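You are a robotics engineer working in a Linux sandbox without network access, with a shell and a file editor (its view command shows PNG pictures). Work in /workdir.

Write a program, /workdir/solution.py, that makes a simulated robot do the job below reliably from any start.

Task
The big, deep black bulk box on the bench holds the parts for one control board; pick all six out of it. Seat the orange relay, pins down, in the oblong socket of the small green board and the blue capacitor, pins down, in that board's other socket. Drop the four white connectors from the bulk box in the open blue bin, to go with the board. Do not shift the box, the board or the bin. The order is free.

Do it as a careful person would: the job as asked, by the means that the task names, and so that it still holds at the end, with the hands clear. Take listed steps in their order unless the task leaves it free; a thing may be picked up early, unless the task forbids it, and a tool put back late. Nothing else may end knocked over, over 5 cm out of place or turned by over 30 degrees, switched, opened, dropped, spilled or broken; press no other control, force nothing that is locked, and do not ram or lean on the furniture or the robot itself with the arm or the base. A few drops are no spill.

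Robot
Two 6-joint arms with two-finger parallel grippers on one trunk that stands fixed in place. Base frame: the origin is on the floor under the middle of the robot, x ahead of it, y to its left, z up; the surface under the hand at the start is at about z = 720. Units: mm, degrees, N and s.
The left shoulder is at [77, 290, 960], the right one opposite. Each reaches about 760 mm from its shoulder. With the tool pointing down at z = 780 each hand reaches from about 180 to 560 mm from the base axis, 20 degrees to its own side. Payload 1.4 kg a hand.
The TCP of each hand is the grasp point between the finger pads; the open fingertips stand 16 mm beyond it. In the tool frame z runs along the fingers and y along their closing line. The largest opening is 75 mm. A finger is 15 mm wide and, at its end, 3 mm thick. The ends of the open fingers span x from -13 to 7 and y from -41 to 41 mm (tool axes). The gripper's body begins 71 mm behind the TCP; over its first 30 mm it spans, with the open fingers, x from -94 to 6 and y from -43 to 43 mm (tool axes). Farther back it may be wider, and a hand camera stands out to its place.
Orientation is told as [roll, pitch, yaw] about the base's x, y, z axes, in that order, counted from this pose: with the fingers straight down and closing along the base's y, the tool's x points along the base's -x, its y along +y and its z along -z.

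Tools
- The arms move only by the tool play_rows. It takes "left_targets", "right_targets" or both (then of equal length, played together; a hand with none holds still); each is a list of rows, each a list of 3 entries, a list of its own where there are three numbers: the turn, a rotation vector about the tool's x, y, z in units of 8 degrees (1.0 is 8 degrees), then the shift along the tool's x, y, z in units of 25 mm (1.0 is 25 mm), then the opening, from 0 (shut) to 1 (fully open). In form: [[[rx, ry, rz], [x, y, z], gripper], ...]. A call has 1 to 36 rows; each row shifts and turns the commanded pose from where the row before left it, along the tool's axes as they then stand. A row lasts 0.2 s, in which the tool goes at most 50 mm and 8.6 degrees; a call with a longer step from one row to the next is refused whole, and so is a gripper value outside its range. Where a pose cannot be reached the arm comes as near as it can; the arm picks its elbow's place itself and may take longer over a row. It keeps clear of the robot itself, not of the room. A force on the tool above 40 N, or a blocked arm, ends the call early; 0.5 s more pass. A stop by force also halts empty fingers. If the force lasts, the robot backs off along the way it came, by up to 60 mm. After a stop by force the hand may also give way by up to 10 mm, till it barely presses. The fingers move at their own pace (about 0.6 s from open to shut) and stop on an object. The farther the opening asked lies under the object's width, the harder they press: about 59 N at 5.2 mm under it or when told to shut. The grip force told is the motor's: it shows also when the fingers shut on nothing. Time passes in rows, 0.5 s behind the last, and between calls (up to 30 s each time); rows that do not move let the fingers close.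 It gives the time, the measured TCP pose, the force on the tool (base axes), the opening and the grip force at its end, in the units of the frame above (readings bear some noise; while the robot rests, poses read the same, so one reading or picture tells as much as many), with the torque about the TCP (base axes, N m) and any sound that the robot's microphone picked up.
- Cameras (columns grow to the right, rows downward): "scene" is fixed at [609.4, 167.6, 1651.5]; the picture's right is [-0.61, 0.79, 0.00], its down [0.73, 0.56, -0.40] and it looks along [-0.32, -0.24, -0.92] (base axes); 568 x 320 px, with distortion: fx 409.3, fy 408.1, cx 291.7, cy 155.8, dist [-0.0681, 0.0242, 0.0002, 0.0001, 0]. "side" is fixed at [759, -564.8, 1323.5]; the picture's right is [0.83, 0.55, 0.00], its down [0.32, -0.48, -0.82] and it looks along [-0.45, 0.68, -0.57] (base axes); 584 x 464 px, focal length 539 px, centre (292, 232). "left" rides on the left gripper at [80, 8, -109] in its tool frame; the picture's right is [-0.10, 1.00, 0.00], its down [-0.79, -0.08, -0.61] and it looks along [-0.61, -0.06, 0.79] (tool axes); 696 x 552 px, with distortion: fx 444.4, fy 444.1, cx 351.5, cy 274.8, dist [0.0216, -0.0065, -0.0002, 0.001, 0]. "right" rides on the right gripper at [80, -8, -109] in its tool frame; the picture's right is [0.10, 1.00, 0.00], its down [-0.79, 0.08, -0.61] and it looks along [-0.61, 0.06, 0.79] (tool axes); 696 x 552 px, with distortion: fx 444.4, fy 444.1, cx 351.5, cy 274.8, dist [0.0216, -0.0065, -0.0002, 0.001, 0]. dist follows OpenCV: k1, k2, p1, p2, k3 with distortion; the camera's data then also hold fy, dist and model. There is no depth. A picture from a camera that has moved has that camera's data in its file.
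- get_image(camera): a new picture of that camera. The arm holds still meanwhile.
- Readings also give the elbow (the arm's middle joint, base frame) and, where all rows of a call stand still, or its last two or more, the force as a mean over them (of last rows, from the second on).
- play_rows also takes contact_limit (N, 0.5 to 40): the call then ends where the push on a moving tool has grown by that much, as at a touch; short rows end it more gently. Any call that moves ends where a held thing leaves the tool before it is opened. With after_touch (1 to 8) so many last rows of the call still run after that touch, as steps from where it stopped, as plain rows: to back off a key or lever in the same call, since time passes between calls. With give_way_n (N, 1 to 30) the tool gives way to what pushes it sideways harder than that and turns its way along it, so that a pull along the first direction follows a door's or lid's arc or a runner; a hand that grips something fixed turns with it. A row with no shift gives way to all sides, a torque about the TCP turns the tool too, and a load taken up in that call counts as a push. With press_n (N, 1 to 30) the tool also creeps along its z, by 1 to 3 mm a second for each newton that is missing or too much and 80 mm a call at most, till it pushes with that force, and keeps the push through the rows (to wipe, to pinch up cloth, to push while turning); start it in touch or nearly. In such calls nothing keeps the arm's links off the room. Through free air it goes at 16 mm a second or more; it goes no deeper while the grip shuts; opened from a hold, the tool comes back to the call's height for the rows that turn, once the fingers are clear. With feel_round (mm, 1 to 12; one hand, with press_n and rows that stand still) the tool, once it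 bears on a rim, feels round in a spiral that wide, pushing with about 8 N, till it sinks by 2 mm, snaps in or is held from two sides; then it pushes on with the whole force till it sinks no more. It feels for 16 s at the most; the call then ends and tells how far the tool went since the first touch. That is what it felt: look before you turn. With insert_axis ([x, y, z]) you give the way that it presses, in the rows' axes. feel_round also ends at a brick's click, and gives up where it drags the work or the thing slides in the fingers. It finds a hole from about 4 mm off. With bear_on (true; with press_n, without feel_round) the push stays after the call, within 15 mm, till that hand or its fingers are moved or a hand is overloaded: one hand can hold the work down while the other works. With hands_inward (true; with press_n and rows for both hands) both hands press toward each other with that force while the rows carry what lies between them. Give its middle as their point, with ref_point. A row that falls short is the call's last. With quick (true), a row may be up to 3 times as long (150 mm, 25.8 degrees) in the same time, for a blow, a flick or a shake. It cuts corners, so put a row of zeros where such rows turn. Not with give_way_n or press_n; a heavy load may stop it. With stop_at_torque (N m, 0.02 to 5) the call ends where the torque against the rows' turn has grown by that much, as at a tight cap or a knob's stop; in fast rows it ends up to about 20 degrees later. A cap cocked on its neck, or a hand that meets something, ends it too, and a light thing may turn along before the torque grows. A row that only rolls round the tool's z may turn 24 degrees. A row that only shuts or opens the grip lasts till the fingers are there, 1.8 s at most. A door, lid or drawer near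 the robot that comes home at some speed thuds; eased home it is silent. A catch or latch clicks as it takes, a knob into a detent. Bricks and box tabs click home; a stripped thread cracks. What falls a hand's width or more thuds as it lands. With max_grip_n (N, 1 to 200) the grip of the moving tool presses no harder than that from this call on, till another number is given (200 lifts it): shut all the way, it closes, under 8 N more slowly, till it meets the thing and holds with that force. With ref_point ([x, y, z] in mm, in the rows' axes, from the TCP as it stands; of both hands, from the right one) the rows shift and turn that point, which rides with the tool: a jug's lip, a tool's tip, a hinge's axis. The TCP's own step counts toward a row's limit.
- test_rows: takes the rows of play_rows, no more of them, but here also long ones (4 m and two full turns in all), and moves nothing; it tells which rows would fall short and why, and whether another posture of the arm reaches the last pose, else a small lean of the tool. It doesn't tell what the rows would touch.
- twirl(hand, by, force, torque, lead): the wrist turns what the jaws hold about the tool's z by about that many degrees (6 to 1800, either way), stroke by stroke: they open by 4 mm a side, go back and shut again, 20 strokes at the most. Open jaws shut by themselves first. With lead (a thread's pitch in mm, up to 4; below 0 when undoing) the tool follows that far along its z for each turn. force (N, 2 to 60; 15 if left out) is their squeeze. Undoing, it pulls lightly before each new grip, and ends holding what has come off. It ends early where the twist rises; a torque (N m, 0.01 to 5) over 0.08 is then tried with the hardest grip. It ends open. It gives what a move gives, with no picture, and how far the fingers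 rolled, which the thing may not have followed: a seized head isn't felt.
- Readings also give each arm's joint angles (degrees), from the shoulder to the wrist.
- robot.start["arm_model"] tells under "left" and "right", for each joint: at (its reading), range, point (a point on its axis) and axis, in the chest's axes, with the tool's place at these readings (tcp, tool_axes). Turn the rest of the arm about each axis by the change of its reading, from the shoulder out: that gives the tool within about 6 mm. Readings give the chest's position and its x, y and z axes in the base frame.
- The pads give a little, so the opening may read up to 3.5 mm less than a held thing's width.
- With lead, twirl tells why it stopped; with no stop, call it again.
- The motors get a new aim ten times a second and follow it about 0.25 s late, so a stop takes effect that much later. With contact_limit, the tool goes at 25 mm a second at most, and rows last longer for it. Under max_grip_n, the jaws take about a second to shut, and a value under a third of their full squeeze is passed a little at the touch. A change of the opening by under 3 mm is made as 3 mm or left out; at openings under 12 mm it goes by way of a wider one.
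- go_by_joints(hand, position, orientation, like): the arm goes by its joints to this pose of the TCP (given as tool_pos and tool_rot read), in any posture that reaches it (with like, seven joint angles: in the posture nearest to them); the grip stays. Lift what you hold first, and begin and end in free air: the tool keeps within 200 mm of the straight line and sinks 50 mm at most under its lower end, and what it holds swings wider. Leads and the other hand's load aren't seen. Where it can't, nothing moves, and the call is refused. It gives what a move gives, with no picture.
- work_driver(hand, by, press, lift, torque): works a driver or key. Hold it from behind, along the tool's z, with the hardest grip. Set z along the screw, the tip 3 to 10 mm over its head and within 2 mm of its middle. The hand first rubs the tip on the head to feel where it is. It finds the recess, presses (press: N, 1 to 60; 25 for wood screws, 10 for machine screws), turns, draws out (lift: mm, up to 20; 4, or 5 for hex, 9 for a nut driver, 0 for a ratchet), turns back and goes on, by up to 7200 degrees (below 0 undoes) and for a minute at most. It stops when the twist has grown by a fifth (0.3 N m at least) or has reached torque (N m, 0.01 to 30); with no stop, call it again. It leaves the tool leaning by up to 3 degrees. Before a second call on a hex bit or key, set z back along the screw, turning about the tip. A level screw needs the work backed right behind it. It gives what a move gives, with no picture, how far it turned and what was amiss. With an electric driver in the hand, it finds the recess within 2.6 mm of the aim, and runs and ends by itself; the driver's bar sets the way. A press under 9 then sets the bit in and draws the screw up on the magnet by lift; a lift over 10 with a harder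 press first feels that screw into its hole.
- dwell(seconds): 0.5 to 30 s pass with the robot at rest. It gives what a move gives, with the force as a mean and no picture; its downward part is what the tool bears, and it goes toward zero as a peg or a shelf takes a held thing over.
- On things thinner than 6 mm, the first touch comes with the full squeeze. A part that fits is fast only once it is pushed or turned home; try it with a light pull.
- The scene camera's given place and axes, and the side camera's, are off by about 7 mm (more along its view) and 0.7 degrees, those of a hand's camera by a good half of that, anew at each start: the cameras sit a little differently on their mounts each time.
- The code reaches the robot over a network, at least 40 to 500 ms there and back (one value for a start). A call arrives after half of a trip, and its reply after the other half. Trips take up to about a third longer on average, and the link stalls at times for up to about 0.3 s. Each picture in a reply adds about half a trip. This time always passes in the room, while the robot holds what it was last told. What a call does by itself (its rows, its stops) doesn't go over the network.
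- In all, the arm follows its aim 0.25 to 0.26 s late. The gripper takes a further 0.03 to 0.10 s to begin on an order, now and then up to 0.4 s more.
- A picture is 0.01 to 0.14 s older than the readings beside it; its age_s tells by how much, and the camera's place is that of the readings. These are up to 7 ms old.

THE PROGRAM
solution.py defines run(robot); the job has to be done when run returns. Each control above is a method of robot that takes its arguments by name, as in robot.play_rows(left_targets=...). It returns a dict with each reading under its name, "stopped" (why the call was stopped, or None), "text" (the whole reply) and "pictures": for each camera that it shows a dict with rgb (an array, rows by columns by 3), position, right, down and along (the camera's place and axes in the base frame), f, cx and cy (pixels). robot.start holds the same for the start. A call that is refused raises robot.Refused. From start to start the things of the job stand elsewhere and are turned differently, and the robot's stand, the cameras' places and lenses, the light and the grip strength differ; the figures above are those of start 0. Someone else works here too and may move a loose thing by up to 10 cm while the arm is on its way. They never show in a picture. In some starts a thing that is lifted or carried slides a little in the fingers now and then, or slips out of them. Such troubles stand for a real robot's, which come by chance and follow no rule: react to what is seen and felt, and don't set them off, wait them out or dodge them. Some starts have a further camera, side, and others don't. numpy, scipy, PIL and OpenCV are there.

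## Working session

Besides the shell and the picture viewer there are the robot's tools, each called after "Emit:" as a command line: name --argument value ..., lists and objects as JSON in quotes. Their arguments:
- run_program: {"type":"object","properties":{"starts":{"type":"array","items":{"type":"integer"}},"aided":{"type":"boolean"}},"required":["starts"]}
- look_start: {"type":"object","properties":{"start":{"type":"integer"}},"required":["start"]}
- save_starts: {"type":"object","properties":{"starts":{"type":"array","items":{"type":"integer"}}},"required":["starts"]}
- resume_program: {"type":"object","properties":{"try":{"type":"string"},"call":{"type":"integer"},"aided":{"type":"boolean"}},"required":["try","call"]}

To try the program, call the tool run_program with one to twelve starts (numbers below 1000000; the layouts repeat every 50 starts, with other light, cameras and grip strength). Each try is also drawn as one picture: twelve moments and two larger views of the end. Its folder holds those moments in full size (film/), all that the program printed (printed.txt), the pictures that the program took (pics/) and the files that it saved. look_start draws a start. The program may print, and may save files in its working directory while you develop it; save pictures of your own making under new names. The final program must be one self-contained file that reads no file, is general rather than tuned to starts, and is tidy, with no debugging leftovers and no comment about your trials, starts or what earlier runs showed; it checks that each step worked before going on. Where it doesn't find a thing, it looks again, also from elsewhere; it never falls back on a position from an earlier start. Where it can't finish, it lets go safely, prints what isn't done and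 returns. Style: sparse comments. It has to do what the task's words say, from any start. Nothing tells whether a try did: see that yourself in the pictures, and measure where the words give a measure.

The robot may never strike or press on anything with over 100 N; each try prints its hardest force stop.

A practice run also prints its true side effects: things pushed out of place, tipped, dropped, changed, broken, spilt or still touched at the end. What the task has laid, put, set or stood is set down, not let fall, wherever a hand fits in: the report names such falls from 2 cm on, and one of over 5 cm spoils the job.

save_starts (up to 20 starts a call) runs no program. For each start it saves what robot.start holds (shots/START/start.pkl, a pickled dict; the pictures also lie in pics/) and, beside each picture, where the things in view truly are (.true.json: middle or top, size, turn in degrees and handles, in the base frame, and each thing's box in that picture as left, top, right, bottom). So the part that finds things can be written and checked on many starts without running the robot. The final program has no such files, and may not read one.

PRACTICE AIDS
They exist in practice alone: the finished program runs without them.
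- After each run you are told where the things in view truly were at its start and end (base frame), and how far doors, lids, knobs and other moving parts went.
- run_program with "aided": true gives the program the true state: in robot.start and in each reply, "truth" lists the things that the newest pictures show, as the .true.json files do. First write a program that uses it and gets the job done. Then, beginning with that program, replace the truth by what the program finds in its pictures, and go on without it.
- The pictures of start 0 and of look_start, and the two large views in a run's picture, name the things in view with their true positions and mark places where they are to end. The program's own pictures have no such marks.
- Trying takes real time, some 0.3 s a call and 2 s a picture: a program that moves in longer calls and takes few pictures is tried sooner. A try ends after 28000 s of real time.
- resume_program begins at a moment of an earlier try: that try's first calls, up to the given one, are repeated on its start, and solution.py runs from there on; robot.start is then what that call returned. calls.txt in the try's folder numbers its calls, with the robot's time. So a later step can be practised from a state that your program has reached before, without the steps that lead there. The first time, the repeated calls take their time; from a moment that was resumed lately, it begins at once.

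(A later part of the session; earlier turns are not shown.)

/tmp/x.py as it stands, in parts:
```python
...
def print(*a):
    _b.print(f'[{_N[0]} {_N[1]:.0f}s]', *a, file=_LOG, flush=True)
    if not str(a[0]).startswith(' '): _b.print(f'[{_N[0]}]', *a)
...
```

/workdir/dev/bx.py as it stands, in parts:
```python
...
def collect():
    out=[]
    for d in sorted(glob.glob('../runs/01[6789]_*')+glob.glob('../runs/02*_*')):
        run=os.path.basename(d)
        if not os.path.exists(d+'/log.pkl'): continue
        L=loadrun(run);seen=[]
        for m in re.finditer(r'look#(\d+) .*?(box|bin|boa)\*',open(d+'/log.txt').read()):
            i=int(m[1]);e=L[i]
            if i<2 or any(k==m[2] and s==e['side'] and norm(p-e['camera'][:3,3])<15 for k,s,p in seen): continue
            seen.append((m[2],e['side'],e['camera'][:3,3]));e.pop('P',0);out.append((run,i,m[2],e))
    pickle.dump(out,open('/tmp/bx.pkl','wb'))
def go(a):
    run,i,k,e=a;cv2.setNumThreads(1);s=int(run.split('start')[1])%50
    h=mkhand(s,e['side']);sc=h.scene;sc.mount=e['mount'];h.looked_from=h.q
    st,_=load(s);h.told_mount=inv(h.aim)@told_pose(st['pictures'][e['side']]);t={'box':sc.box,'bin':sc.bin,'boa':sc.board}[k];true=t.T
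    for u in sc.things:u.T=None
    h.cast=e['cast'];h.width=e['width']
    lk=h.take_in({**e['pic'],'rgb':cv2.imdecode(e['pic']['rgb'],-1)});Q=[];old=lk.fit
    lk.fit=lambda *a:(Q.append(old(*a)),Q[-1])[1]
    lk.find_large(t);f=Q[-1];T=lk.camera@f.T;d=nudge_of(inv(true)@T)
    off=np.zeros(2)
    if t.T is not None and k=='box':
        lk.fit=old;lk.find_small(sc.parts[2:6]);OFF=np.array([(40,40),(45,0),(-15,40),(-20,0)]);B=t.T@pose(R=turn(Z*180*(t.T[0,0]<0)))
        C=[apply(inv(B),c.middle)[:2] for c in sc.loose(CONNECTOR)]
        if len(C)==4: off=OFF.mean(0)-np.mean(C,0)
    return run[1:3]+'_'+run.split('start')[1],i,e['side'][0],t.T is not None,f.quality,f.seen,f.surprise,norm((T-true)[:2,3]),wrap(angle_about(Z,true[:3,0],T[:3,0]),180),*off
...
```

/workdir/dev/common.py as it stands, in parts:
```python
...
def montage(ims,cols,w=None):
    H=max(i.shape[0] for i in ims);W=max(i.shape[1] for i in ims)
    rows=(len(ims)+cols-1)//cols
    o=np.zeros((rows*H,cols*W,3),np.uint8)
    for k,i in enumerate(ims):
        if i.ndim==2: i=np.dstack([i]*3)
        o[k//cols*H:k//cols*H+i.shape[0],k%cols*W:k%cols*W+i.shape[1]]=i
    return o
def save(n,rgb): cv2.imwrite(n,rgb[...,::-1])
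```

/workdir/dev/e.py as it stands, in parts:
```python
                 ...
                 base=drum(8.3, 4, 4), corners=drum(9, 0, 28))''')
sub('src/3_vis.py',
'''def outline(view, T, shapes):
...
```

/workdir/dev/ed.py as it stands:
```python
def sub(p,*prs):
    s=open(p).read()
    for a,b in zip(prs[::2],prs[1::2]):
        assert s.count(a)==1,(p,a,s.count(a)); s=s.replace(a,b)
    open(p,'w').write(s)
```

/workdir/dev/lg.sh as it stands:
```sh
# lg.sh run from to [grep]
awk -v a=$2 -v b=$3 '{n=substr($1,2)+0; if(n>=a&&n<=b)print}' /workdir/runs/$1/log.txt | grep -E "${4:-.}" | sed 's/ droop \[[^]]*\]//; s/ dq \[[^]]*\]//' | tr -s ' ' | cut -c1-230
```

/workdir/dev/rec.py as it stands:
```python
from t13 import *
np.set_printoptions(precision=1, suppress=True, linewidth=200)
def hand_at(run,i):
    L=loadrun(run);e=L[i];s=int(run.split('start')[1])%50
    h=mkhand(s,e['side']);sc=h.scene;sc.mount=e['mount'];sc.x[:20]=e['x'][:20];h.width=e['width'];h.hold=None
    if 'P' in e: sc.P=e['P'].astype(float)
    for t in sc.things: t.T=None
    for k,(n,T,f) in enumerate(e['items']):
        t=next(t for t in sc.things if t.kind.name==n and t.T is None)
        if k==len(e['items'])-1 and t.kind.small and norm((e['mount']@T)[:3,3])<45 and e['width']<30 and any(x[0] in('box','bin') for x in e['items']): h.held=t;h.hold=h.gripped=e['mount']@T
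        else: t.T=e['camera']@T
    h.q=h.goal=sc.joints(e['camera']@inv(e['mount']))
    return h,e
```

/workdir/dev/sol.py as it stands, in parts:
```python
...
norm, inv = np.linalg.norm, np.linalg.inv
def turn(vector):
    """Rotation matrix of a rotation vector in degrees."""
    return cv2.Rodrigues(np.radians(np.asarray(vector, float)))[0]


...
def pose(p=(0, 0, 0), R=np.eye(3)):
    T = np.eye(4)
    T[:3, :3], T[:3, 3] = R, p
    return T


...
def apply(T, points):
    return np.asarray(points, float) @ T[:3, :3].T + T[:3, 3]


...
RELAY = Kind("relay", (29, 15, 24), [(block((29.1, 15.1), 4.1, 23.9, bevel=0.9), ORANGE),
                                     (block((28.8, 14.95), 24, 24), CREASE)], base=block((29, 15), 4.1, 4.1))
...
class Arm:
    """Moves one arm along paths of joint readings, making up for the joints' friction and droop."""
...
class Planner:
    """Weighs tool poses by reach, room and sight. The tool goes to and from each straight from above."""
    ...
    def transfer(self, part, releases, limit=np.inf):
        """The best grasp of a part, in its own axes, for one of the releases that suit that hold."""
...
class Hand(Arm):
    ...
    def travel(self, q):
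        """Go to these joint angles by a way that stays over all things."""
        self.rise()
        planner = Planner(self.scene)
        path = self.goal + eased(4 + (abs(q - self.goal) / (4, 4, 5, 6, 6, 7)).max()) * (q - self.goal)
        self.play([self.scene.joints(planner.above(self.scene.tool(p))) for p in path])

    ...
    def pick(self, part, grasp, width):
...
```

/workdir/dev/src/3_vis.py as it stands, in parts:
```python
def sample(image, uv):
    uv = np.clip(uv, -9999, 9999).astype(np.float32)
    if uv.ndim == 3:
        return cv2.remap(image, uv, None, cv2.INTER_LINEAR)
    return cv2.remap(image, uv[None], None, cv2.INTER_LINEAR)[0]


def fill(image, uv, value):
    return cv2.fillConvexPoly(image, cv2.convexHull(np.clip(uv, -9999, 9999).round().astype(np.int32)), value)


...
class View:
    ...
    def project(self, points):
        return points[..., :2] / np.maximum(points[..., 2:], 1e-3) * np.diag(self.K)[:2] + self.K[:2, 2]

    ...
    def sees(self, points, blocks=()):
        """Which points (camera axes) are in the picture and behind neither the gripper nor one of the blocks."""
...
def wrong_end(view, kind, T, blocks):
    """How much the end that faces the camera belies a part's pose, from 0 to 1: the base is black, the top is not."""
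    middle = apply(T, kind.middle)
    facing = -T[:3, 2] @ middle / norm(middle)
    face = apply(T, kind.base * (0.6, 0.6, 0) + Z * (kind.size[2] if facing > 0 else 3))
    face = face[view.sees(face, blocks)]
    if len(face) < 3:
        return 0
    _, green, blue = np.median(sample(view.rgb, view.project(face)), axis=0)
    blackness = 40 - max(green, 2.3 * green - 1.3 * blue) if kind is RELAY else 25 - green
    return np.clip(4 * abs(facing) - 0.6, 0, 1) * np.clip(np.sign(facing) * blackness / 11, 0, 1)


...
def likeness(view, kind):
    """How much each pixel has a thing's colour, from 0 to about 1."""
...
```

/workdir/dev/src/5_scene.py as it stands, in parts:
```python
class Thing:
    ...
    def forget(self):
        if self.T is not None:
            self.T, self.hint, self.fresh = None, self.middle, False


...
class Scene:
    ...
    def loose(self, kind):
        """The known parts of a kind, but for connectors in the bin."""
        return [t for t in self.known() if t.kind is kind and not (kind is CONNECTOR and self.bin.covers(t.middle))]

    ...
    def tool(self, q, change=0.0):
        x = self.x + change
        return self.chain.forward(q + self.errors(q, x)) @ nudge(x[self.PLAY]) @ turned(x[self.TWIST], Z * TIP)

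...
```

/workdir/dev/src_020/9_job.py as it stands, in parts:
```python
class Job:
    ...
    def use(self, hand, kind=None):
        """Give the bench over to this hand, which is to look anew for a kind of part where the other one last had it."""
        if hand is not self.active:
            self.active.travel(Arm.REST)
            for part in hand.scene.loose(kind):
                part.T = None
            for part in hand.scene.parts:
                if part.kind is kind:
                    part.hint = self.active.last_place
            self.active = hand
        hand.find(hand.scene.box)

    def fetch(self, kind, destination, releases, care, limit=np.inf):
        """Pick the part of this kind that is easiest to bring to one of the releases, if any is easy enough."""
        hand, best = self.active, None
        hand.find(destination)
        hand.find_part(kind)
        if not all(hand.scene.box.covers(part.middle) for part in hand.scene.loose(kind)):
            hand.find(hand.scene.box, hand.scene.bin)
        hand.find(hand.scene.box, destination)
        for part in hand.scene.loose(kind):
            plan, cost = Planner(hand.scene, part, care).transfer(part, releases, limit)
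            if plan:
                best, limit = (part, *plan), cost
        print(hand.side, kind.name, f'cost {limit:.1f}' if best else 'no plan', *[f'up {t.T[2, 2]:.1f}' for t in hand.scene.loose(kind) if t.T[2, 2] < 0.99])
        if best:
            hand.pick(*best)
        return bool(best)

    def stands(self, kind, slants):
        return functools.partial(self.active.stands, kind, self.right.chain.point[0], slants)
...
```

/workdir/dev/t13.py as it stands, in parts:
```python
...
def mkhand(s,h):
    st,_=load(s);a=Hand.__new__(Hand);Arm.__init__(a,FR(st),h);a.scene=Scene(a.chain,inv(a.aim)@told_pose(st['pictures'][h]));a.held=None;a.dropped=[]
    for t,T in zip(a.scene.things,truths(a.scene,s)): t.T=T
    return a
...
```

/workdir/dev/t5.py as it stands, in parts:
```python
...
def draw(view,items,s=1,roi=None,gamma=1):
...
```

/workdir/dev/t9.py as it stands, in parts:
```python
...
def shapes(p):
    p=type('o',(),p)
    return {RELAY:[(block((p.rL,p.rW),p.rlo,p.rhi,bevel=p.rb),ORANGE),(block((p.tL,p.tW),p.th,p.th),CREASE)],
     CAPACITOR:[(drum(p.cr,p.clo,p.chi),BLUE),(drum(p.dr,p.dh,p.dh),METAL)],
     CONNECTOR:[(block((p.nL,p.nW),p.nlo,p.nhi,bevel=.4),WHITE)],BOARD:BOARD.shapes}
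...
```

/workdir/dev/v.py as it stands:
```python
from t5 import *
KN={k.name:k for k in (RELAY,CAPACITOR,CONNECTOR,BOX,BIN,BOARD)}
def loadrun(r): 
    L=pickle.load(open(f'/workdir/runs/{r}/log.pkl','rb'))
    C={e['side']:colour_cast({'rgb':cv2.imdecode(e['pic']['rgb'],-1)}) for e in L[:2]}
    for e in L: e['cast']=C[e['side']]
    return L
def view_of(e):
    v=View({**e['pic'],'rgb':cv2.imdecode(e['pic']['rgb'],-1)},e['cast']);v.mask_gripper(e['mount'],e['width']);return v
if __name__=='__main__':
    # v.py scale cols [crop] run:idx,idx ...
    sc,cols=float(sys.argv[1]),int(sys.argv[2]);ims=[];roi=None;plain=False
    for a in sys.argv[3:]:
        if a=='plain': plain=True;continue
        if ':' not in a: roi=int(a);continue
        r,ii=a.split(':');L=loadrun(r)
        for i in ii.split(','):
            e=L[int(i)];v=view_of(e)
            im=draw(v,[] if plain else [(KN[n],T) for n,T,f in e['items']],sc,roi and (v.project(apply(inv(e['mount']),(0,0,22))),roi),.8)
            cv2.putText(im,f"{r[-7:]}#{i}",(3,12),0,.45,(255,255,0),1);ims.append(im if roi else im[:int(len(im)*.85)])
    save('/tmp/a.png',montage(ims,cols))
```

```bash
cd /workdir/dev; sed -i 's/lk.find_small(sc.parts\[2:6\])/h.spot_parts(lk)/' bx.py; export OMP_NUM_THREADS=1; python bx.py box | sed -n '1p;3,4p'; for v in "(242, 282), 84, 84" "(242, 282), 82, 85" "(240, 280), 85, 85" "(244, 284), 85, 85"; do sed -i -E "s/block\(\(24[0-9], 28[0-9]\), [0-9]+, [0-9]+, bevel=4\), LIGHT/block($v, bevel=4), LIGHT/" src/2_kinds.py; bash build.sh dbg.py; echo $v; python bx.py box | sed -n '1p;3,4p'; done
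```

```text
found 59 of 80 mean q 0.904376720187621
[ 0.1  0.3  0.4  0.5  1.0  1.0  1.0  1.3  1.4  1.6  1.6  1.9  2.0  2.1  2.2  2.2  2.2  2.3  2.4  2.4  2.6  2.8  2.8  3.1  3.3  3.3  3.3  3.7  3.8  4.1  4.4  4.4  4.6  4.7  4.8  4.9  5.0  5.1  5.5
  6.1  6.2  6.5  6.5  7.5  8.0]
(242, 282), 84, 84
found 59 of 80 mean q 0.9063310825797093
[ 0.3  0.5  0.5  0.6  0.6  0.6  0.6  0.7  0.8  1.0  1.0  1.1  1.1  1.2  1.2  1.3  1.5  1.5  2.0  2.0  2.1  2.3  2.5  2.5  2.7  2.8  2.9  3.0  3.1  3.1  3.4  3.5  3.6  3.7  3.7  3.8  3.9  3.9  4.3
  4.3  4.6  5.0  5.1  5.3  6.2]
(242, 282), 82, 85
found 59 of 80 mean q 0.9041723291586827
[ 0.2  0.4  0.5  0.6  0.7  0.7  0.7  0.8  0.9  0.9  1.0  1.2  1.4  1.5  1.7  1.8  1.8  2.0  2.1  2.1  2.4  2.6  2.6  2.6  2.6  2.6  2.9  3.0  3.1  3.2  3.7  3.7  3.8  3.9  4.0  4.1  4.3  4.5  4.7
  5.1  5.2  5.7  5.8  6.5  6.6  8.8]
(240, 280), 85, 85
found 59 of 80 mean q 0.905242110535086
[ 0.2  0.4  0.5  0.6  0.8  0.8  0.9  0.9  0.9  1.0  1.1  1.1  1.2  1.2  1.3  1.3  1.6  1.6  1.6  1.7  1.9  1.9  2.0  2.0  2.0  2.1  2.2  2.2  2.4  2.4  2.5  2.7  2.7  2.8  2.9  3.0  3.2  3.5  3.7
  4.0  4.8  4.9  5.4  5.6  5.7]
(244, 284), 85, 85
found 58 of 80 mean q 0.9003572404179238
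[ 0.2  0.3  0.4  0.5  0.6  0.6  1.0  1.0  1.3  1.5  1.6  1.6  1.7  1.8  2.0  2.2  2.2  2.4  2.4  2.5  2.7  2.8  2.9  2.9  2.9  3.1  3.4  3.5  3.7  3.8  3.8  4.2  4.3  4.5  4.7  4.8  4.8  4.9  5.2
  5.6  6.0  6.2  6.2  6.5  7.0]
```

```bash
cd /workdir/dev; sed -i -E "s/block\(\(24[0-9], 28[0-9]\), [0-9]+, [0-9]+, bevel=4\), LIGHT/block((241, 281), 84, 84, bevel=4), LIGHT/" src/2_kinds.py; bash build.sh dbg.py; bash lg.sh 020_start26 8 44 | cut -c1-210; bash lg.sh 020_start24 23 48 'look|Setb|plan|cost'
```

```text
[8 19s] right relay cost 4.9
[8 19s] look#3 r [ 343.2 78.1 916.8] box:81/70/0 rel*:99/100/0 cap*:99/100/0 con*:95/100/1 con*:96/100/0 con*:96/100/1 con*:94/100/0
[9 23s] move r 10 err [ 0.6 -0.4 1.9] F [-6.2, -6.0, -1.2]
[10 23s] look#4 r [ 399.8 110.5 866.2] rel:96/100/7 cap:99/100/1 con:93/100/0 con:96/100/1 con:98/100/3 con:96/100/0 box:100/32/2 con*:99/35/0 con*:100/35/0
[11 26s] move r 7 err [-0.1 -1.8 -1.9] F [-5.2, -4.4, 2.3]
[12 26s] look#5 r [ 401.0 108.1 808.0] rel:100/100/3 cap:99/100/0 con:95/100/0 con:94/56/1 con:95/100/1 con:95/100/0 con*:63/70/0 con*:14/100/0
[13 28s] move r 6 err [-1.4 0.4 -0.4] F [-1.2, -1.7, 1.6]
[14 28s] look#6 r [ 400.7 108.9 774.8] rel:99/100/29 cap:99/100/3 con:92/100/1 con:91/100/1 con:89/100/1 con*:62/71/0 con*:34/87/0 con*:3/62/1 con*:60/40/0
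[15 32s] move r 7 err [-0.2 0.3 -1.1] F [-1.4, -1.6, 1.4]
[16 34s] move r 7 err [-0.7 0.0 -0.0] F [0.4, -1.0, 1.0]
[17 34s] look#7 r [ 397.9 111.6 753.1] rel:95/100/1 cap:98/100/1 con:93/75/0 con:91/100/1 con:86/100/1 con*:61/72/0 con*:51/60/0 con*:6/27/0 con*:10/57/0
[18 36s] move r 3 err [ 0.3 0.9 1.4] F [-4.2, -6.9, 3.8]
[19 38s] move r 6 err [-0.1 -0.5 -2.4] F [0.6, 1.4, -3.2]
[20 38s] SLID 0.5116362473632843 0.9009137211737727 [-0.9 -0.1 -1.3 1.3 -0.6 -3.7]
[20 38s] look#8 r [ 398.1 110.8 764.7] cap:97/100/5 con:94/100/0 con:92/100/1 con:88/100/0 hold 90/63 w28.7 [-0.6 -0.6 18.3] d[-1.3 -1.0 -1.3 1.3 -0.6 -3.7]
[21 41s] REPLY stopped in row 8 (right hand): the held thing left the tool; the commanded pose is now the measured one []
[21 41s] Setback: stopped in row 8 (right hand): the held thing left the tool; the commanded pose is now the measured one
[22 43s] move r 3 err [ 0.1 -0.1 -0.0] F [-1.5, -1.5, -0.2]
[23 44s] move r 5 err [ 0.5 0.7 2.3] F [-8.0, -8.2, -1.5]
[24 44s] look#9 r [ 399.8 111.3 862.3] cap:100/80/1 con:94/100/0 con:97/100/1 con:98/100/1 con:98/100/0 box:100/36/1
[25 48s] move r 10 err [-1.3 -2.5 -3.5] F [4.1, 4.5, 1.0]
[26 48s] right relay no plan up -0.0
[26 48s] look#10 r [ 324.9 33.8 915.4] cap:98/100/4 con:94/100/1 con:95/100/0 con:95/100/1 con:87/100/1 box:42/57/1 rel*:98/100/2 con*:69/69/0
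[27 53s] move r 19 err [-1.7 0.5 -0.5] F [2.7, -0.5, 0.8]
[28 56s] move l 13 err [ 2.1 -4.5 3.3] F [-3.5, 3.3, -1.9]
[29 56s] left relay no plan up -0.0
[29 56s] look#11 l [ 351.1 127.5 948.6] boa:91/61/1 box:100/46/2 rel:52/91/8 rel*:81/100/0 cap*:96/100/0 con*:97/100/0 con*:95/100/0 con*:99/100/0 con*:99/100/0
[30 61s] move l 13 err [-4.2 0.9 1.5] F [3.9, -0.5, 0.3]
[31 66s] move r 18 err [ 2.9 3.8 2.0] F [-2.4, -4.3, -1.0]
[32 66s] right relay no plan up -0.0
[32 66s] right relay cost 36.1 up -0.0
[32 66s] look#12 r [ 340.4 28.8 935.5] cap:96/100/1 con:96/100/0 con:96/100/0 con:94/100/0 con:95/100/0 box:66/79/0 rel*:96/100/1
[33 71s] move r 15 err [ 0.1 4.4 1.8] F [-3.2, -2.8, 0.1]
[34 71s] Setback: the relay is not where it was
[35 71s] look#13 r [ 406.6 109.6 862.6] rel:60/100/3 rel*:62/100/2 con:97/100/1 con:92/81/2 con:78/100/6 con:84/100/1 box:91/28/3 rel*:86/100/8 con*:1/100/0 con*:4/100/0
[35 71s] right relay no plan up 0.0
[35 71s] look#14 r [ 406.1 110.0 863.0] rel:94/100/5 con:97/100/1 con:92/80/0 con:77/100/1 con:83/100/0 box:90/28/4
[36 78s] move r 18 err [-4.5 -1.5 -0.8] F [3.9, -0.3, 1.5]
[37 82s] move l 13 err [ 3.6 -3.7 -0.8] F [-3.1, 2.5, -1.1]
[38 82s] left relay no plan up -0.0
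[38 82s] look#15 l [ 351.4 130.1 947.4] boa:91/58/0 cap:95/100/0 con:96/100/0 con:94/100/0 con:98/100/0 con:98/100/0 box:100/46/1 rel:55/90/11 rel*:88/100/0 con*:100/40/0
[39 86s] move l 13 err [-4.9 0.4 0.4] F [2.5, 0.5, -0.6]
[40 90s] move r 18 err [ 2.2 2.6 0.2] F [-3.7, -4.4, -2.2]
[41 90s] right relay no plan up 0.0
[41 90s] right relay cost 37.9 up 0.0
[41 90s] look#16 r [ 339.2 26.6 932.4] cap:98/100/0 con:95/100/1 con:95/100/0 con:92/100/0 con:91/100/0 box:63/76/0 rel*:98/100/0 con*:61/44/3
[42 96s] move r 15 err [-0.3 3.8 3.0] F [-2.7, -3.6, -0.8]
[43 96s] Setback: the relay is not where it was
[44 96s] look#17 r [ 405.9 108.9 863.3] rel:61/100/4 rel*:62/100/2 con:97/100/2 con:93/79/1 con:80/100/2 con:81/100/0 box:91/28/4 rel*:81/100/6 con*:2/100/0 con*:2/100/0
[44 96s] right relay no plan up 0.0
[44 96s] look#18 r [ 405.4 109.3 863.5] rel:87/100/4 con:96/100/0 con:93/79/0 con:81/100/1 con:82/100/0 box:91/28/4
[23 54s] Setback: injected
[25 56s] look#9 r [ 397.0 -116.5 862.7] box:16/26/2
[27 59s] look#10 r [ 330.3 -144.5 936.5] boa:95/50/2 rel:100/75/6 con:96/100/1 con:98/100/0 box:33/42/1 cap*:88/100/0
[29 63s] right capacitor no plan up 0.0
[29 63s] look#11 r [498.5 -78.4 917.9] con:86/65/17 bin*:98/74/15 bin*:98/74/14 bin*:98/74/14
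[32 71s] look#12 l [ 244.9 176.5 992.1] box*:74/82/2 box*:56/74/5 box*:74/82/2
[34 76s] look#13 l [336.2 -4.6 943.7] cap*:93/68/1
[36 79s] left capacitor no plan up -0.0
[36 79s] look#14 l [ 505.5 11.4 899.3] bin*:24/74/2 bin*:98/66/4 bin*:98/66/4
[39 88s] right capacitor no plan up 0.0
[39 88s] right capacitor cost 29.8 up 0.0
[39 88s] look#15 r [ 320.6 -133.4 936.9] boa:97/24/4 rel:99/46/0 con:96/100/0 con:95/90/0 box:46/55/1 cap*:5/81/0 cap*:87/100/0
[41 91s] look#16 r [410.2 -85.7 857.3] con:96/89/1 con:96/70/1 con:95/89/1 con:95/66/0 box:54/54/1 bin:98/32/2 con*:24/45/0 con*:13/86/0 con*:3/100/0
[43 95s] Setback: the capacitor is not where it was
[43 95s] look#17 r [411.9 -87.5 795.9] cap:66/100/5 cap*:71/100/7
[45 98s] look#18 r [415.2 -86.8 859.9] con:97/93/0 con:94/73/1 con:91/91/0 con:94/71/0 box:51/50/1 bin:97/45/1
[47 102s] right capacitor no plan up 0.0
[47 102s] look#19 r [ 334.0 -118.9 940.3] rel:100/79/0 con:97/100/0 con:98/100/0 box:50/60/1 cap*:22/83/1 cap*:6/76/0 cap*:85/100/0
```

```bash
cd /workdir/dev; cat > cz3.py <<'E'
# crops around the logged pose of a part (taken from the nearest look that knows it): kind run:i,j
from v import *
ims=[];name=sys.argv[1]
for a in sys.argv[2:]:
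  r,ii=a.split(':');L=loadrun(r)
  for i in map(int,ii.split(',')):
    e=L[i];v=view_of(e)
    k=next(k for k in sorted(range(len(L)),key=lambda k:abs(k-i+.1)) if L[k]['side']==e['side'] and any(n==name for n,_,_ in L[k]['items']))
    W=L[k]['camera']@next(T for n,T,f in L[k]['items'] if n==name);T=inv(e['camera'])@W
    P=apply(T,KN[name].middle);rad=int(28*444/P[2]);print(r,i,k,apply(W,KN[name].middle),'x',W[:3,0],'z',W[:3,2])
    for it in ([],[(KN[name],T)]):
        im=cv2.resize(draw(v,it,95/rad,(v.project(P),rad),.7),(190,190));cv2.putText(im,f"{r[-2:]}#{i}{e['side'][0]} {'' if k==i else 'from %d'%k}",(2,11),0,.4,(255,255,0),1);ims.append(im)
save('/tmp/a.png',montage(ims,8))
E
python cz3.py relay 020_start26:10,11,12,13,14,15,16,18; cp /tmp/a.png /tmp/b.png;  python cz3.py capacitor 020_start24:10,13,15,17; python -c "
import cv2,numpy as np
cv2.imwrite('/tmp/a.png',np.vstack([cv2.imread('/tmp/b.png'),cv2.imread('/tmp/a.png')]))"
```

```text
020_start26 10 10 [ 409.3  107.7  730.6] x [-0.8 -0.7 -0.0] z [-0.7  0.8 -0.0]
020_start26 11 11 [ 415.7   97.7  731.1] x [-0.8 -0.6 -0.0] z [-0.6  0.8 -0.0]
020_start26 12 12 [ 406.8  110.7  730.4] x [ 0.7  0.7  0.0] z [ 0.7 -0.7 -0.0]
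020_start26 13 13 [ 409.8  106.5  731.3] x [-0.7 -0.7 -0.0] z [-0.7  0.7  0.0]
020_start26 14 14 [ 409.4  106.6  731.8] x [-0.7 -0.7  0.0] z [-0.7  0.7  0.0]
020_start26 15 15 [ 415.7   97.6  731.1] x [-0.8 -0.6 -0.0] z [-0.6  0.8 -0.0]
020_start26 16 16 [ 406.9  110.2  730.9] x [ 0.7  0.7  0.0] z [ 0.7 -0.7  0.0]
020_start26 18 18 [ 409.4  106.4  731.7] x [-0.7 -0.7  0.0] z [-0.7  0.7  0.0]
020_start24 10 10 [417.0 -76.8 726.2] x [ 0.9 -0.5  0.0] z [-0.5 -0.9  0.0]
020_start24 13 13 [398.9 -89.5 729.3] x [ 0.9 -0.5  0.0] z [-0.5 -0.9 -0.0]
020_start24 15 15 [414.3 -78.8 727.2] x [ 0.8 -0.5 -0.0] z [-0.5 -0.8  0.0]
020_start24 17 16 [414.1 -79.5 726.6] x [ 0.8 -0.5 -0.0] z [-0.5 -0.8  0.0]
```

View /tmp/a.png

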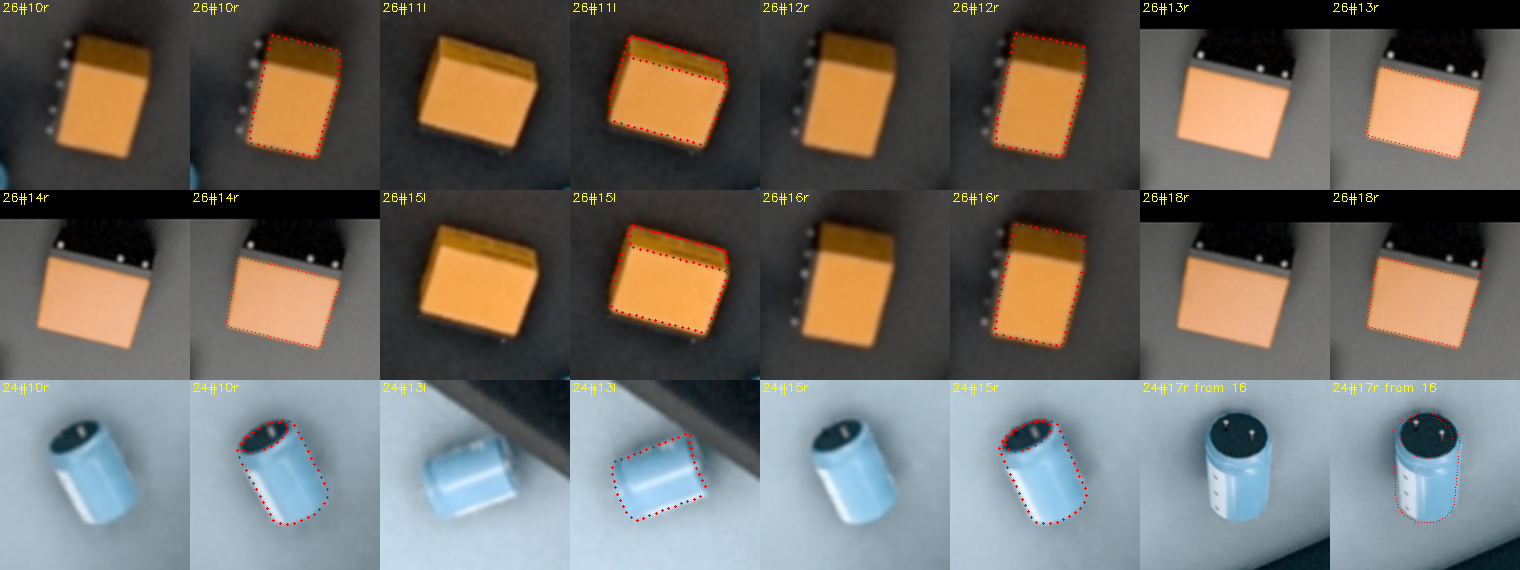

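```bash
cd /workdir/runs; grep -H -E "left the tool|slipped" */printed.txt | grep -v Setback | cut -c1-150; for r in $(grep -l -E "left the tool" */log.txt); do echo $r; grep -B4 -A6 -m1 "left the tool" $r | grep -E "look|REPLY|cost" | cut -c1-170; done; cat ../dev/crop.py
```

```text
012_start18/printed.txt:[364] REPLY stopped in row 8 (right hand): the held thing left the tool; the commanded pose is now the measured one []
012_start6/printed.txt:[47] REPLY stopped in row 8 (right hand): the held thing left the tool; the commanded pose is now the measured one []
020_start26/printed.txt:[21] REPLY stopped in row 8 (right hand): the held thing left the tool; the commanded pose is now the measured one []
012_start18/log.txt
[362 640s]    look#149 r [ 424.1   92.6  761.1] con:73/84/2 hold 17/52 w18.3 [  0.3   0.0  15.4] d[ 0.0  0.0  0.0  0.0  0.0 -0.0]
[364 646s] REPLY stopped in row 8 (right hand): the held thing left the tool; the commanded pose is now the measured one []
[366 648s]    look#150 r [ 468.8   63.1  857.4] con:73/100/4 box:66/25/2 bin:100/25/6
012_start6/log.txt
[44 92s]    look#16 r [ 461.6 -136.1  788.2] boa:92/44/9 hold 98/39 w14.1 [-2.0 -0.0 16.1] d[ 0.0 -0.0  0.0 -0.0  0.0 -0.0]
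[46 94s]    look#17 r [ 464.0 -138.2  772.1] boa:90/44/2 hold 99/39 w14.1 [-2.0  0.0 16.1] d[-0.0  0.0 -0.0 -0.0 -0.0  0.0]
[47 98s] REPLY stopped in row 8 (right hand): the held thing left the tool; the commanded pose is now the measured one []
[50 102s]    look#18 r [ 465.0 -138.9  855.8] boa:90/35/6
[52 106s]    look#19 r [ 395.6 -152.3  942.0] boa:93/96/2 cap:91/100/0 con:99/100/1 con:98/100/0 con:98/100/1 con:98/100/0 box:27/40/1 rel*:84/77/0
020_start26/log.txt
[20 38s]    look#8 r [ 398.1  110.8  764.7] cap:97/100/5 con:94/100/0 con:92/100/1 con:88/100/0 hold 90/63 w28.7 [-0.6 -0.6 18.3] d[-1.3 -1.0 -1.3  1.3 -0.6 -3.7]
[21 41s] REPLY stopped in row 8 (right hand): the held thing left the tool; the commanded pose is now the measured one []
[24 44s]    look#9 r [ 399.8  111.3  862.3] cap:100/80/1 con:94/100/0 con:97/100/1 con:98/100/1 con:98/100/0 box:100/36/1
# fresh find in each picture, crops round true places
from rec import *
TR={'018_start54':[(332,-36,738),(366,80,733)],'018_start63':[(462,-54,731),(309,0,733)],'018_start62':[(324,55,731),(408,62,733)],'018_start57':[(310,55,736),(370,55,738)]}
ims=[];Q=[]
old=Look.fit
def f(s,t,reach=0):
    o=old(s,t,reach);Q.append(o);return o
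Look.fit=f
for r,ps in TR.items():
    L=loadrun(r)
    for j,(k,p) in enumerate(zip((RELAY,CAPACITOR),ps)):
        for i,e in list(enumerate(L))[::-1]:
            if e['call']<{'54':46,'63':46,'62':37,'57':14}[r[-2:]]: break
            v=view_of(e);P=apply(inv(e['camera']),p);c=v.project(P)
            if not v.sees(P[None])[0]: continue
            h,_=hand_at(r,i);t=h.scene.parts[j];t.T=None;lk=Look(h.scene,v,h.q,0);Q.clear();t0=time.time();lk.find_small([t]);t0=time.time()-t0
            if t.T is not None: c=v.project(apply(inv(lk.camera),t.middle))
            rad=int(30*444/P[2])
            im=draw(v,[(k,inv(lk.camera)@t.T)] if t.T is not None else [],85/rad,(c,rad),.8);im=cv2.resize(im,(170,170))
            cv2.putText(im,f"{r[-2:]}#{i} "+(' '.join(f'{x:.1f}' for x in t.T[:3,2]) if t.T is not None else '-'),(2,11),0,.38,(255,255,0),1)
            cv2.putText(im,f"{t0:.1f}s "+' '.join(f'{q.quality*100:.0f}/{q.seen*100:.0f}' for q in Q[:2]),(2,165),0,.38,(255,255,0),1);ims.append(im)
save('/tmp/a.png',montage(ims,9))
```

```bash
cd /workdir/dev; cat > en.py <<'E'
from v import *
import glob,os
ims=[];name=sys.argv[1];k=KN[name];tops=[]
for d in sorted(glob.glob('../runs/01[89]_*')+glob.glob('../runs/02*_*')):
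    r=os.path.basename(d);L=loadrun(r);seen=[]
    for i,e in enumerate(L):
        for n,T,f in e['items'][:len(e['items'])-bool(e.get('held'))]:
            if n!=name or not f: continue
            W=e['camera']@T;m=apply(T,k.middle);fc=-T[:3,2]@m/norm(m)
            if abs(fc)<.3 or any(norm(p-m)<40 and abs(g-fc)<.2 for p,g in seen): continue
            seen.append((m,fc));v=view_of(e);face=apply(T,k.base*(.6,.6,0)+Z*(k.size[2] if fc>0 else 3))
            if not v.sees(face).all(): continue
            c=np.median(sample(v.rgb,v.project(face)),axis=0)
            w=fill(0*v.free,v.project(apply(T,k.shapes[0][0])),1)*likeness(v,k);b=(v.rgb*w[...,None]).sum((0,1))/(w.sum()+1e-6)
            if W[2,2]>.7: tops.append((*c,*b));continue
            rad=int(24*444/m[2]);im=cv2.resize(draw(v,[],64/rad,(v.project(m),rad),1),(128,128))
            cv2.putText(im,f"{r[-2:]}#{i} {fc:.1f}",(2,10),0,.38,(255,255,0),1);cv2.putText(im,'%d %d %d'%tuple(c),(2,112),0,.38,(255,255,0),1);cv2.putText(im,'%d %d %d'%tuple(b),(2,124),0,.38,(255,0,255),1);ims.append(im)
print(len(ims),len(tops));print(np.percentile(tops,[0,1,5,50,95,100],axis=0))
save('/tmp/a.png',montage(ims[:72],12))
E
python en.py capacitor
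```

```text
21 183
[[  44.2   48.4   51.3   27.7   57.1   73.6]
 [  50.1   52.7   54.1   30.3   65.8   84.0]
 [  62.9   65.4   69.6   39.7   77.5   95.1]
 [ 198.1  200.4  203.1   62.6  106.8  130.9]
 [ 254.1  254.4  254.5   94.7  143.6  175.2]
 [ 254.6  254.8  254.8  106.5  165.8  198.3]]
```

View /tmp/a.png

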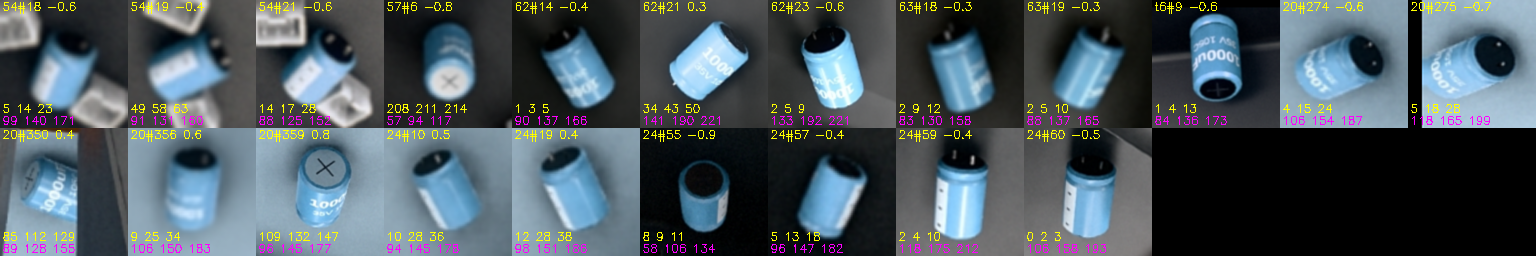

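```bash
cd /workdir/dev; python en.py relay; cp /tmp/a.png /tmp/b.png;  grep -v '^\[[0-9]* [0-9]*s\]  ' ../runs/020_start22/log.txt | cut -c1-100 | head -24; bash lg.sh 020_start22 20 60 'look' | cut -c1-170
```

```text
37 154
[[ 119.9   69.5    7.7  111.7   62.8    9.9]
 [ 145.3   84.2   11.3  125.5   71.9   11.4]
 [ 167.8   99.6   20.0  140.2   82.4   17.5]
 [ 227.4  139.4   60.0  177.5  106.6   40.3]
 [ 254.1  197.8  158.0  215.6  140.2   80.8]
 [ 254.8  247.5  233.7  228.6  155.1   96.0]]
[10 22s] right relay cost 0.5
[24 47s] INJECT relay [356.8 -17.5 858.1]
[26 50s] Setback: injected
[48 86s] Setback: no relay is to be found
[49 86s] right capacitor cost 0.2
[53 96s] Setback: the capacitor is not where it was
[55 99s] right capacitor cost 0.6
[68 123s] INJECT capacitor [364.1 -92.2 854.8]
[69 124s] REPLY None ['heard: thud']
[70 126s] Setback: injected
[92 173s] Setback: no capacitor is to be found
[95 177s] right connector cost 3.8
[99 186s] Setback: there is no room by the connector
[101 190s] right connector cost 3.9
[111 213s] Setback: there is no room by the connector
[113 217s] right connector cost 4.2
[149 276s] right connector cost 4.3
[164 304s] INJECT connector [535.0 -80.6 852.9]
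[165 306s] REPLY None ['heard: thud']
[166 307s] Setback: injected
[168 309s] right connector cost 4.3
[190 343s] right connector cost 9.0
[233 421s] Setback: no connector is to be found
[240 433s] review 0 3 0
[22 40s] look#9 r [ 344.8 52.0 764.7] cap:99/100/5 con:98/44/2 con:95/100/0 con:65/27/5 con:85/44/0 hold 99/34 w13.9 [-3.2 -0.3 15.1] d[-1.3 -0.3 -0.1 0.0 -0.0 -0.2]
[28 52s] look#10 r [356.1 -15.9 857.4] boa:96/95/7 cap:97/100/4 con:96/100/1 con:95/100/0 con:98/100/1 con:85/100/0
[30 54s] look#11 r [304.5 -54.2 930.4] boa:98/93/2 cap:98/100/0 con:95/100/0 con:95/100/0 con:98/25/1 con:82/100/0 box:62/56/0 rel:82/92/13 rel*:55/100/0 con*:5/64/0
[32 57s] look#12 r [ 309.9 45.9 929.7] cap:99/100/2 con:96/100/0 con:94/100/0 con:98/100/0 con:92/100/0 box:98/68/0 rel*:57/100/1
[34 60s] look#13 r [ 261.3 2.0 862.4] boa:96/43/5 con:81/67/1 box:71/33/4 rel:19/70/3 rel*:47/100/1 con*:29/34/0 con*:42/100/0
[36 63s] look#14 r [ 225.6 138.4 925.5] con:95/100/2 con:95/100/1 con:97/100/0 con:92/100/1 box:66/30/1 rel*:43/53/0 con*:99/37/0
[38 66s] look#15 r [381.2 -46.8 923.9] boa:97/37/17 cap:93/100/4 con:95/89/1 con:96/77/0 con:95/100/0 con:80/100/0 box:49/41/3 rel:67/83/5 rel*:52/100/1 con*:70/67/0 con*
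[40 70s] look#16 r [ 375.8 122.2 903.9] con:96/100/6 con:95/25/0 con:97/38/1 con*:97/35/0
[42 74s] look#17 r [ 235.7 -106.3 928.5] boa:87/83/5 cap:86/100/2 con:98/38/3 con:93/100/0 con:94/100/2 con:74/100/0 box:5/24/0 rel:31/49/11 rel*:68/100/1 con*:87/38/0 co
[44 78s] look#18 r [ 319.9 -243.9 930.9] boa:93/90/9 cap:85/78/1 con:98/42/3 box:13/22/0 rel:22/54/4 con*:38/49/0
[46 82s] look#19 r [ 380.0 31.6 914.3] cap:98/100/1 con:96/100/1 con:96/100/0 con:92/100/1 con:86/100/0 box:99/38/0 rel*:59/100/1 con*:95/39/0
[49 86s] look#20 r [ 511.1 -208.9 914.1]
[49 86s] look#21 r [ 511.1 -208.9 914.0]
[51 93s] look#22 r [ 401.2 50.1 858.8] cap:99/100/5 con:94/46/2 con:90/100/3 con:84/100/1 con:90/100/1 box:100/44/3 rel*:85/100/5 con*:11/100/0 con*:10/100/0 con*:7/100/0
[53 96s] look#23 r [ 401.3 50.4 806.6] cap:0/100/0 cap*:0/100/0 con:95/77/5 con:85/60/1 con:72/63/0 con:90/100/2 box:100/24/2 rel*:84/100/3 cap*:96/100/1 con*:9/100/0 con
[55 99s] look#24 r [ 403.0 52.4 857.2] cap:95/100/1 con:93/100/4 con:90/100/0 con:85/30/0 con:91/100/1 box:100/47/2
[57 102s] look#25 r [355.5 -1.4 855.7] cap:94/100/2 con:96/100/1 con:83/100/1 box:79/32/4 rel*:89/44/1 con*:6/100/0 con*:99/48/6
[59 105s] look#26 r [ 355.7 1.5 808.5] cap:91/100/3 con:96/66/2 con:88/100/0 con:38/21/1 box:72/27/4 rel*:81/51/8 con*:20/29/0 con*:45/23/0 con*:6/50/0 con*:10/100/0
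```

View /tmp/b.png

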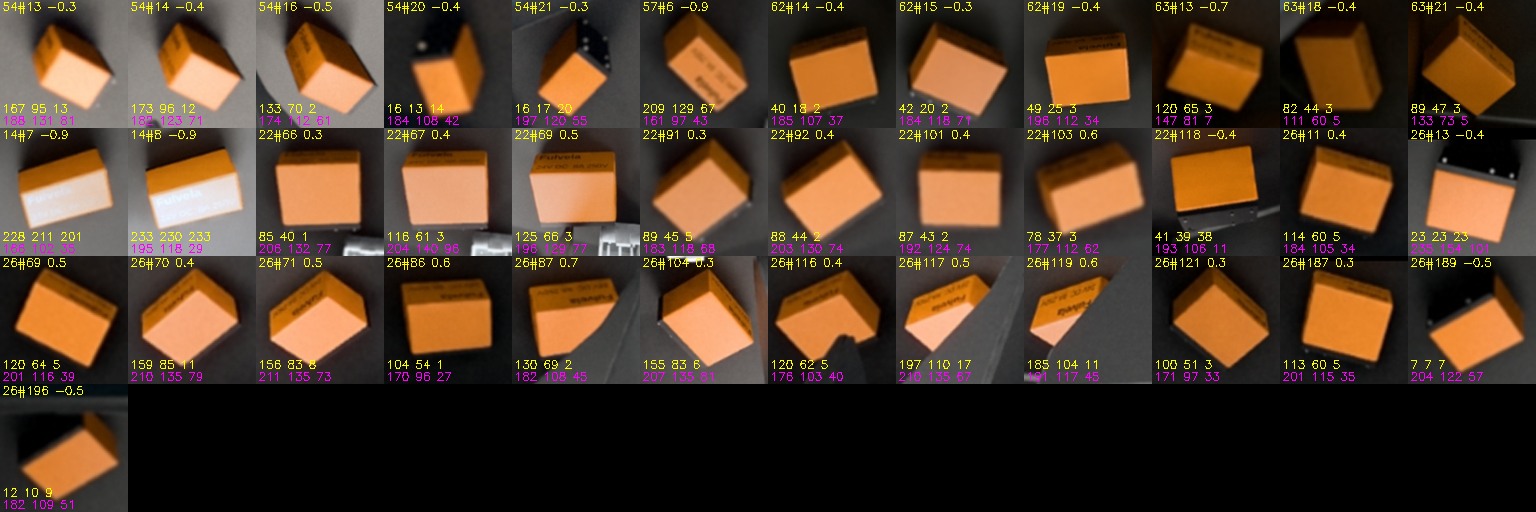

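```bash
cd /workdir/dev; python - <<'E'
from ed import *
sub('src/3_vis.py','''    _, green, blue = np.median(sample(view.rgb, view.project(face)), axis=0)
    blackness = 40 - max(green, 2.3 * green - 1.3 * blue) if kind is RELAY else 25 - green
''','''    red, _, blue = np.median(sample(view.rgb, view.project(face)), axis=0)
    blackness = 22 - (max(red - blue, red / 2 - 75) if kind is RELAY else red)
''')
sub('src/9_job.py','''        """Give the bench over to this hand, which is to look anew for a kind of part where the other one last had it."""
        if hand is not self.active:
            self.active.travel(Arm.REST)
            for part in hand.scene.loose(kind):
                part.T = None
''','''        """Give the bench over to this hand, which is to look for a kind of part where the other one last had it."""
        if hand is not self.active:
            self.active.travel(Arm.REST)
''','''        if best:
            hand.pick(*best)
''','''        if best:
            for part in (self.left if hand is self.right else self.right).scene.loose(kind):
                part.forget()
            hand.pick(*best)
''')
E
bash build.sh dbg.py; cat > cv.py <<'E'
# grasp coverage over the box floor
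from t13 import *
from multiprocessing import Pool
def go(a):
    s,x,y,yaw=a;o=''
    for side in('right','left'):
        h=mkhand(s,side);sc=h.scene
        for t in sc.parts:t.T=None
        p=sc.parts[2];p.T=sc.box.T@pose((x,y,4),turn(Z*yaw))
        c=Planner(sc,p,float(sys.argv[2])).transfer(p,lambda hold:[(0,sc.tool(Arm.REST))])[1]
        if c<np.inf: o+=side[0]
    return {'':'.','r':'r','l':'l','rl':'B'}[o]
if __name__=='__main__':
  print(mkhand(0,'right').chain.range.T)
  rng=np.random.default_rng(0);xs=(-98,-85,-65,0,65,85,98);ys=(118,105,85,0,-85,-105,-118)
  for s in map(int,sys.argv[1].split(',')):
    R=Pool(2).map(go,[(s,x,y,yaw) for x in xs[::-1] for y in ys for yaw in (0,25,45)])
    for row in np.reshape(R,(7,7,3)): print(' '.join(''.join(c) for c in row))
    print()
E
OMP_NUM_THREADS=1 python cv.py 20,26 0.5
```

```text
[[-148.0  -88.0    2.0  -88.0    2.0 -118.0]
 [ 173.0  118.0  175.0   88.0  178.0  118.0]]
... ... ... ... ... ... ...
l.. l.. lll BBB rrr rr. r..
l.. lll BlB lBB BBB rrr r..
l.. BBB BBB BBB BBB BBB r..
l.. llB BBB BBB BBB Bll r..
l.. lll lll BBB BBB Bll r..
... l.. B.. B.. l.. l.. ...

... ... ... ... ... ... ...
l.. l.. ll. lll B.r B.. l..
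l.. ll. lll lll BBB B.. B..
l.. lll BBl lBB BBB BBl B..
l.. lll lBB BBB BBB Bll B..
l.. lll lll BBl Bll lll ...
... l.. l.. B.. B.. l.. ...
```

```bash
cd /workdir/dev; bash lg.sh 020_start22 69 93 'look' | cut -c1-200; python v.py 0.55 4 020_start22:30,31,32,33,34,35,36,37,38,39,40,41
```

```text
[72 127s] look#30 r [365.1 -91.2 855.2] boa:97/99/3 con:95/100/0 con:96/100/0 con:95/100/0 con:70/100/0 box:0/26/0
[74 130s] look#31 r [ 306.4 -119.9 929.9] boa:96/98/2 con:71/32/2 box:45/52/2 rel:79/92/24 rel*:90/33/1 cap:30/75/1 cap*:66/36/0 cap*:44/51/0 cap*:21/43/0 cap*:0/29/0
[76 135s] look#32 r [ 362.7 9.5 921.6] con:96/100/2 con:95/100/1 con:91/100/1 con:73/100/0 box:88/48/1 rel*:59/100/1 cap*:18/75/0 con*:5/100/0 con*:100/36/0 con*:5/100/0
[78 140s] look#33 r [ 269.7 -193.9 855.0] boa:84/33/6 box:91/84/0 rel:9/76/4 cap:11/22/3 cap*:13/53/0 cap*:50/61/1 cap*:13/91/2 cap*:28/100/0
[80 146s] look#34 r [ 294.5 106.6 911.8] con:95/39/2 con:90/100/2
[82 150s] look#35 r [ 398.4 -197.0 857.2] boa:94/43/5 rel:7/77/3 cap:17/72/14 cap*:57/90/1 cap*:27/100/0 cap*:14/100/0 cap*:10/53/0
[84 156s] look#36 r [ 456.3 58.8 876.9] con:86/100/1 con:81/100/2 con:77/100/0 con:91/100/1 box:100/34/1 rel*:68/21/1 cap*:23/37/0 cap*:12/77/0 cap*:63/23/0 con*:6/100/0 con*:6/74/0
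[86 160s] look#37 r [ 275.3 -128.9 927.6] boa:93/74/1 con:94/100/0 con:71/100/0 box:35/50/2 rel:66/77/15 rel*:66/100/0 cap:27/76/5 cap*:74/71/0 cap*:65/32/0
[88 164s] look#38 r [ 334.9 -285.9 933.3] boa:95/94/6 box:82/34/1 rel:54/91/28 cap:26/76/1 cap*:70/97/0 cap*:30/74/0
[90 169s] look#39 r [435.7 -19.3 904.8] con:89/100/1 con:87/100/1 con:84/70/1 con:70/100/1 box:88/47/1 rel*:51/100/1 cap*:33/45/0 cap*:24/33/0 cap*:23/100/0 cap*:16/100/0 con*:6/100/0 con*:3/54/2 con*
[93 173s] look#40 r [ 527.4 -282.7 902.4] boa:83/77/10 con:96/61/2 con:92/54/7 box:32/23/0 rel:9/72/5 cap:13/77/2 cap*:69/100/0 cap*:41/82/0 cap*:30/100/0 cap*:24/100/0 con*:51/38/0
[93 173s] look#41 r [ 527.1 -282.7 902.7] boa:82/77/2 con:96/59/1 con:92/57/4 box:20/23/0
```

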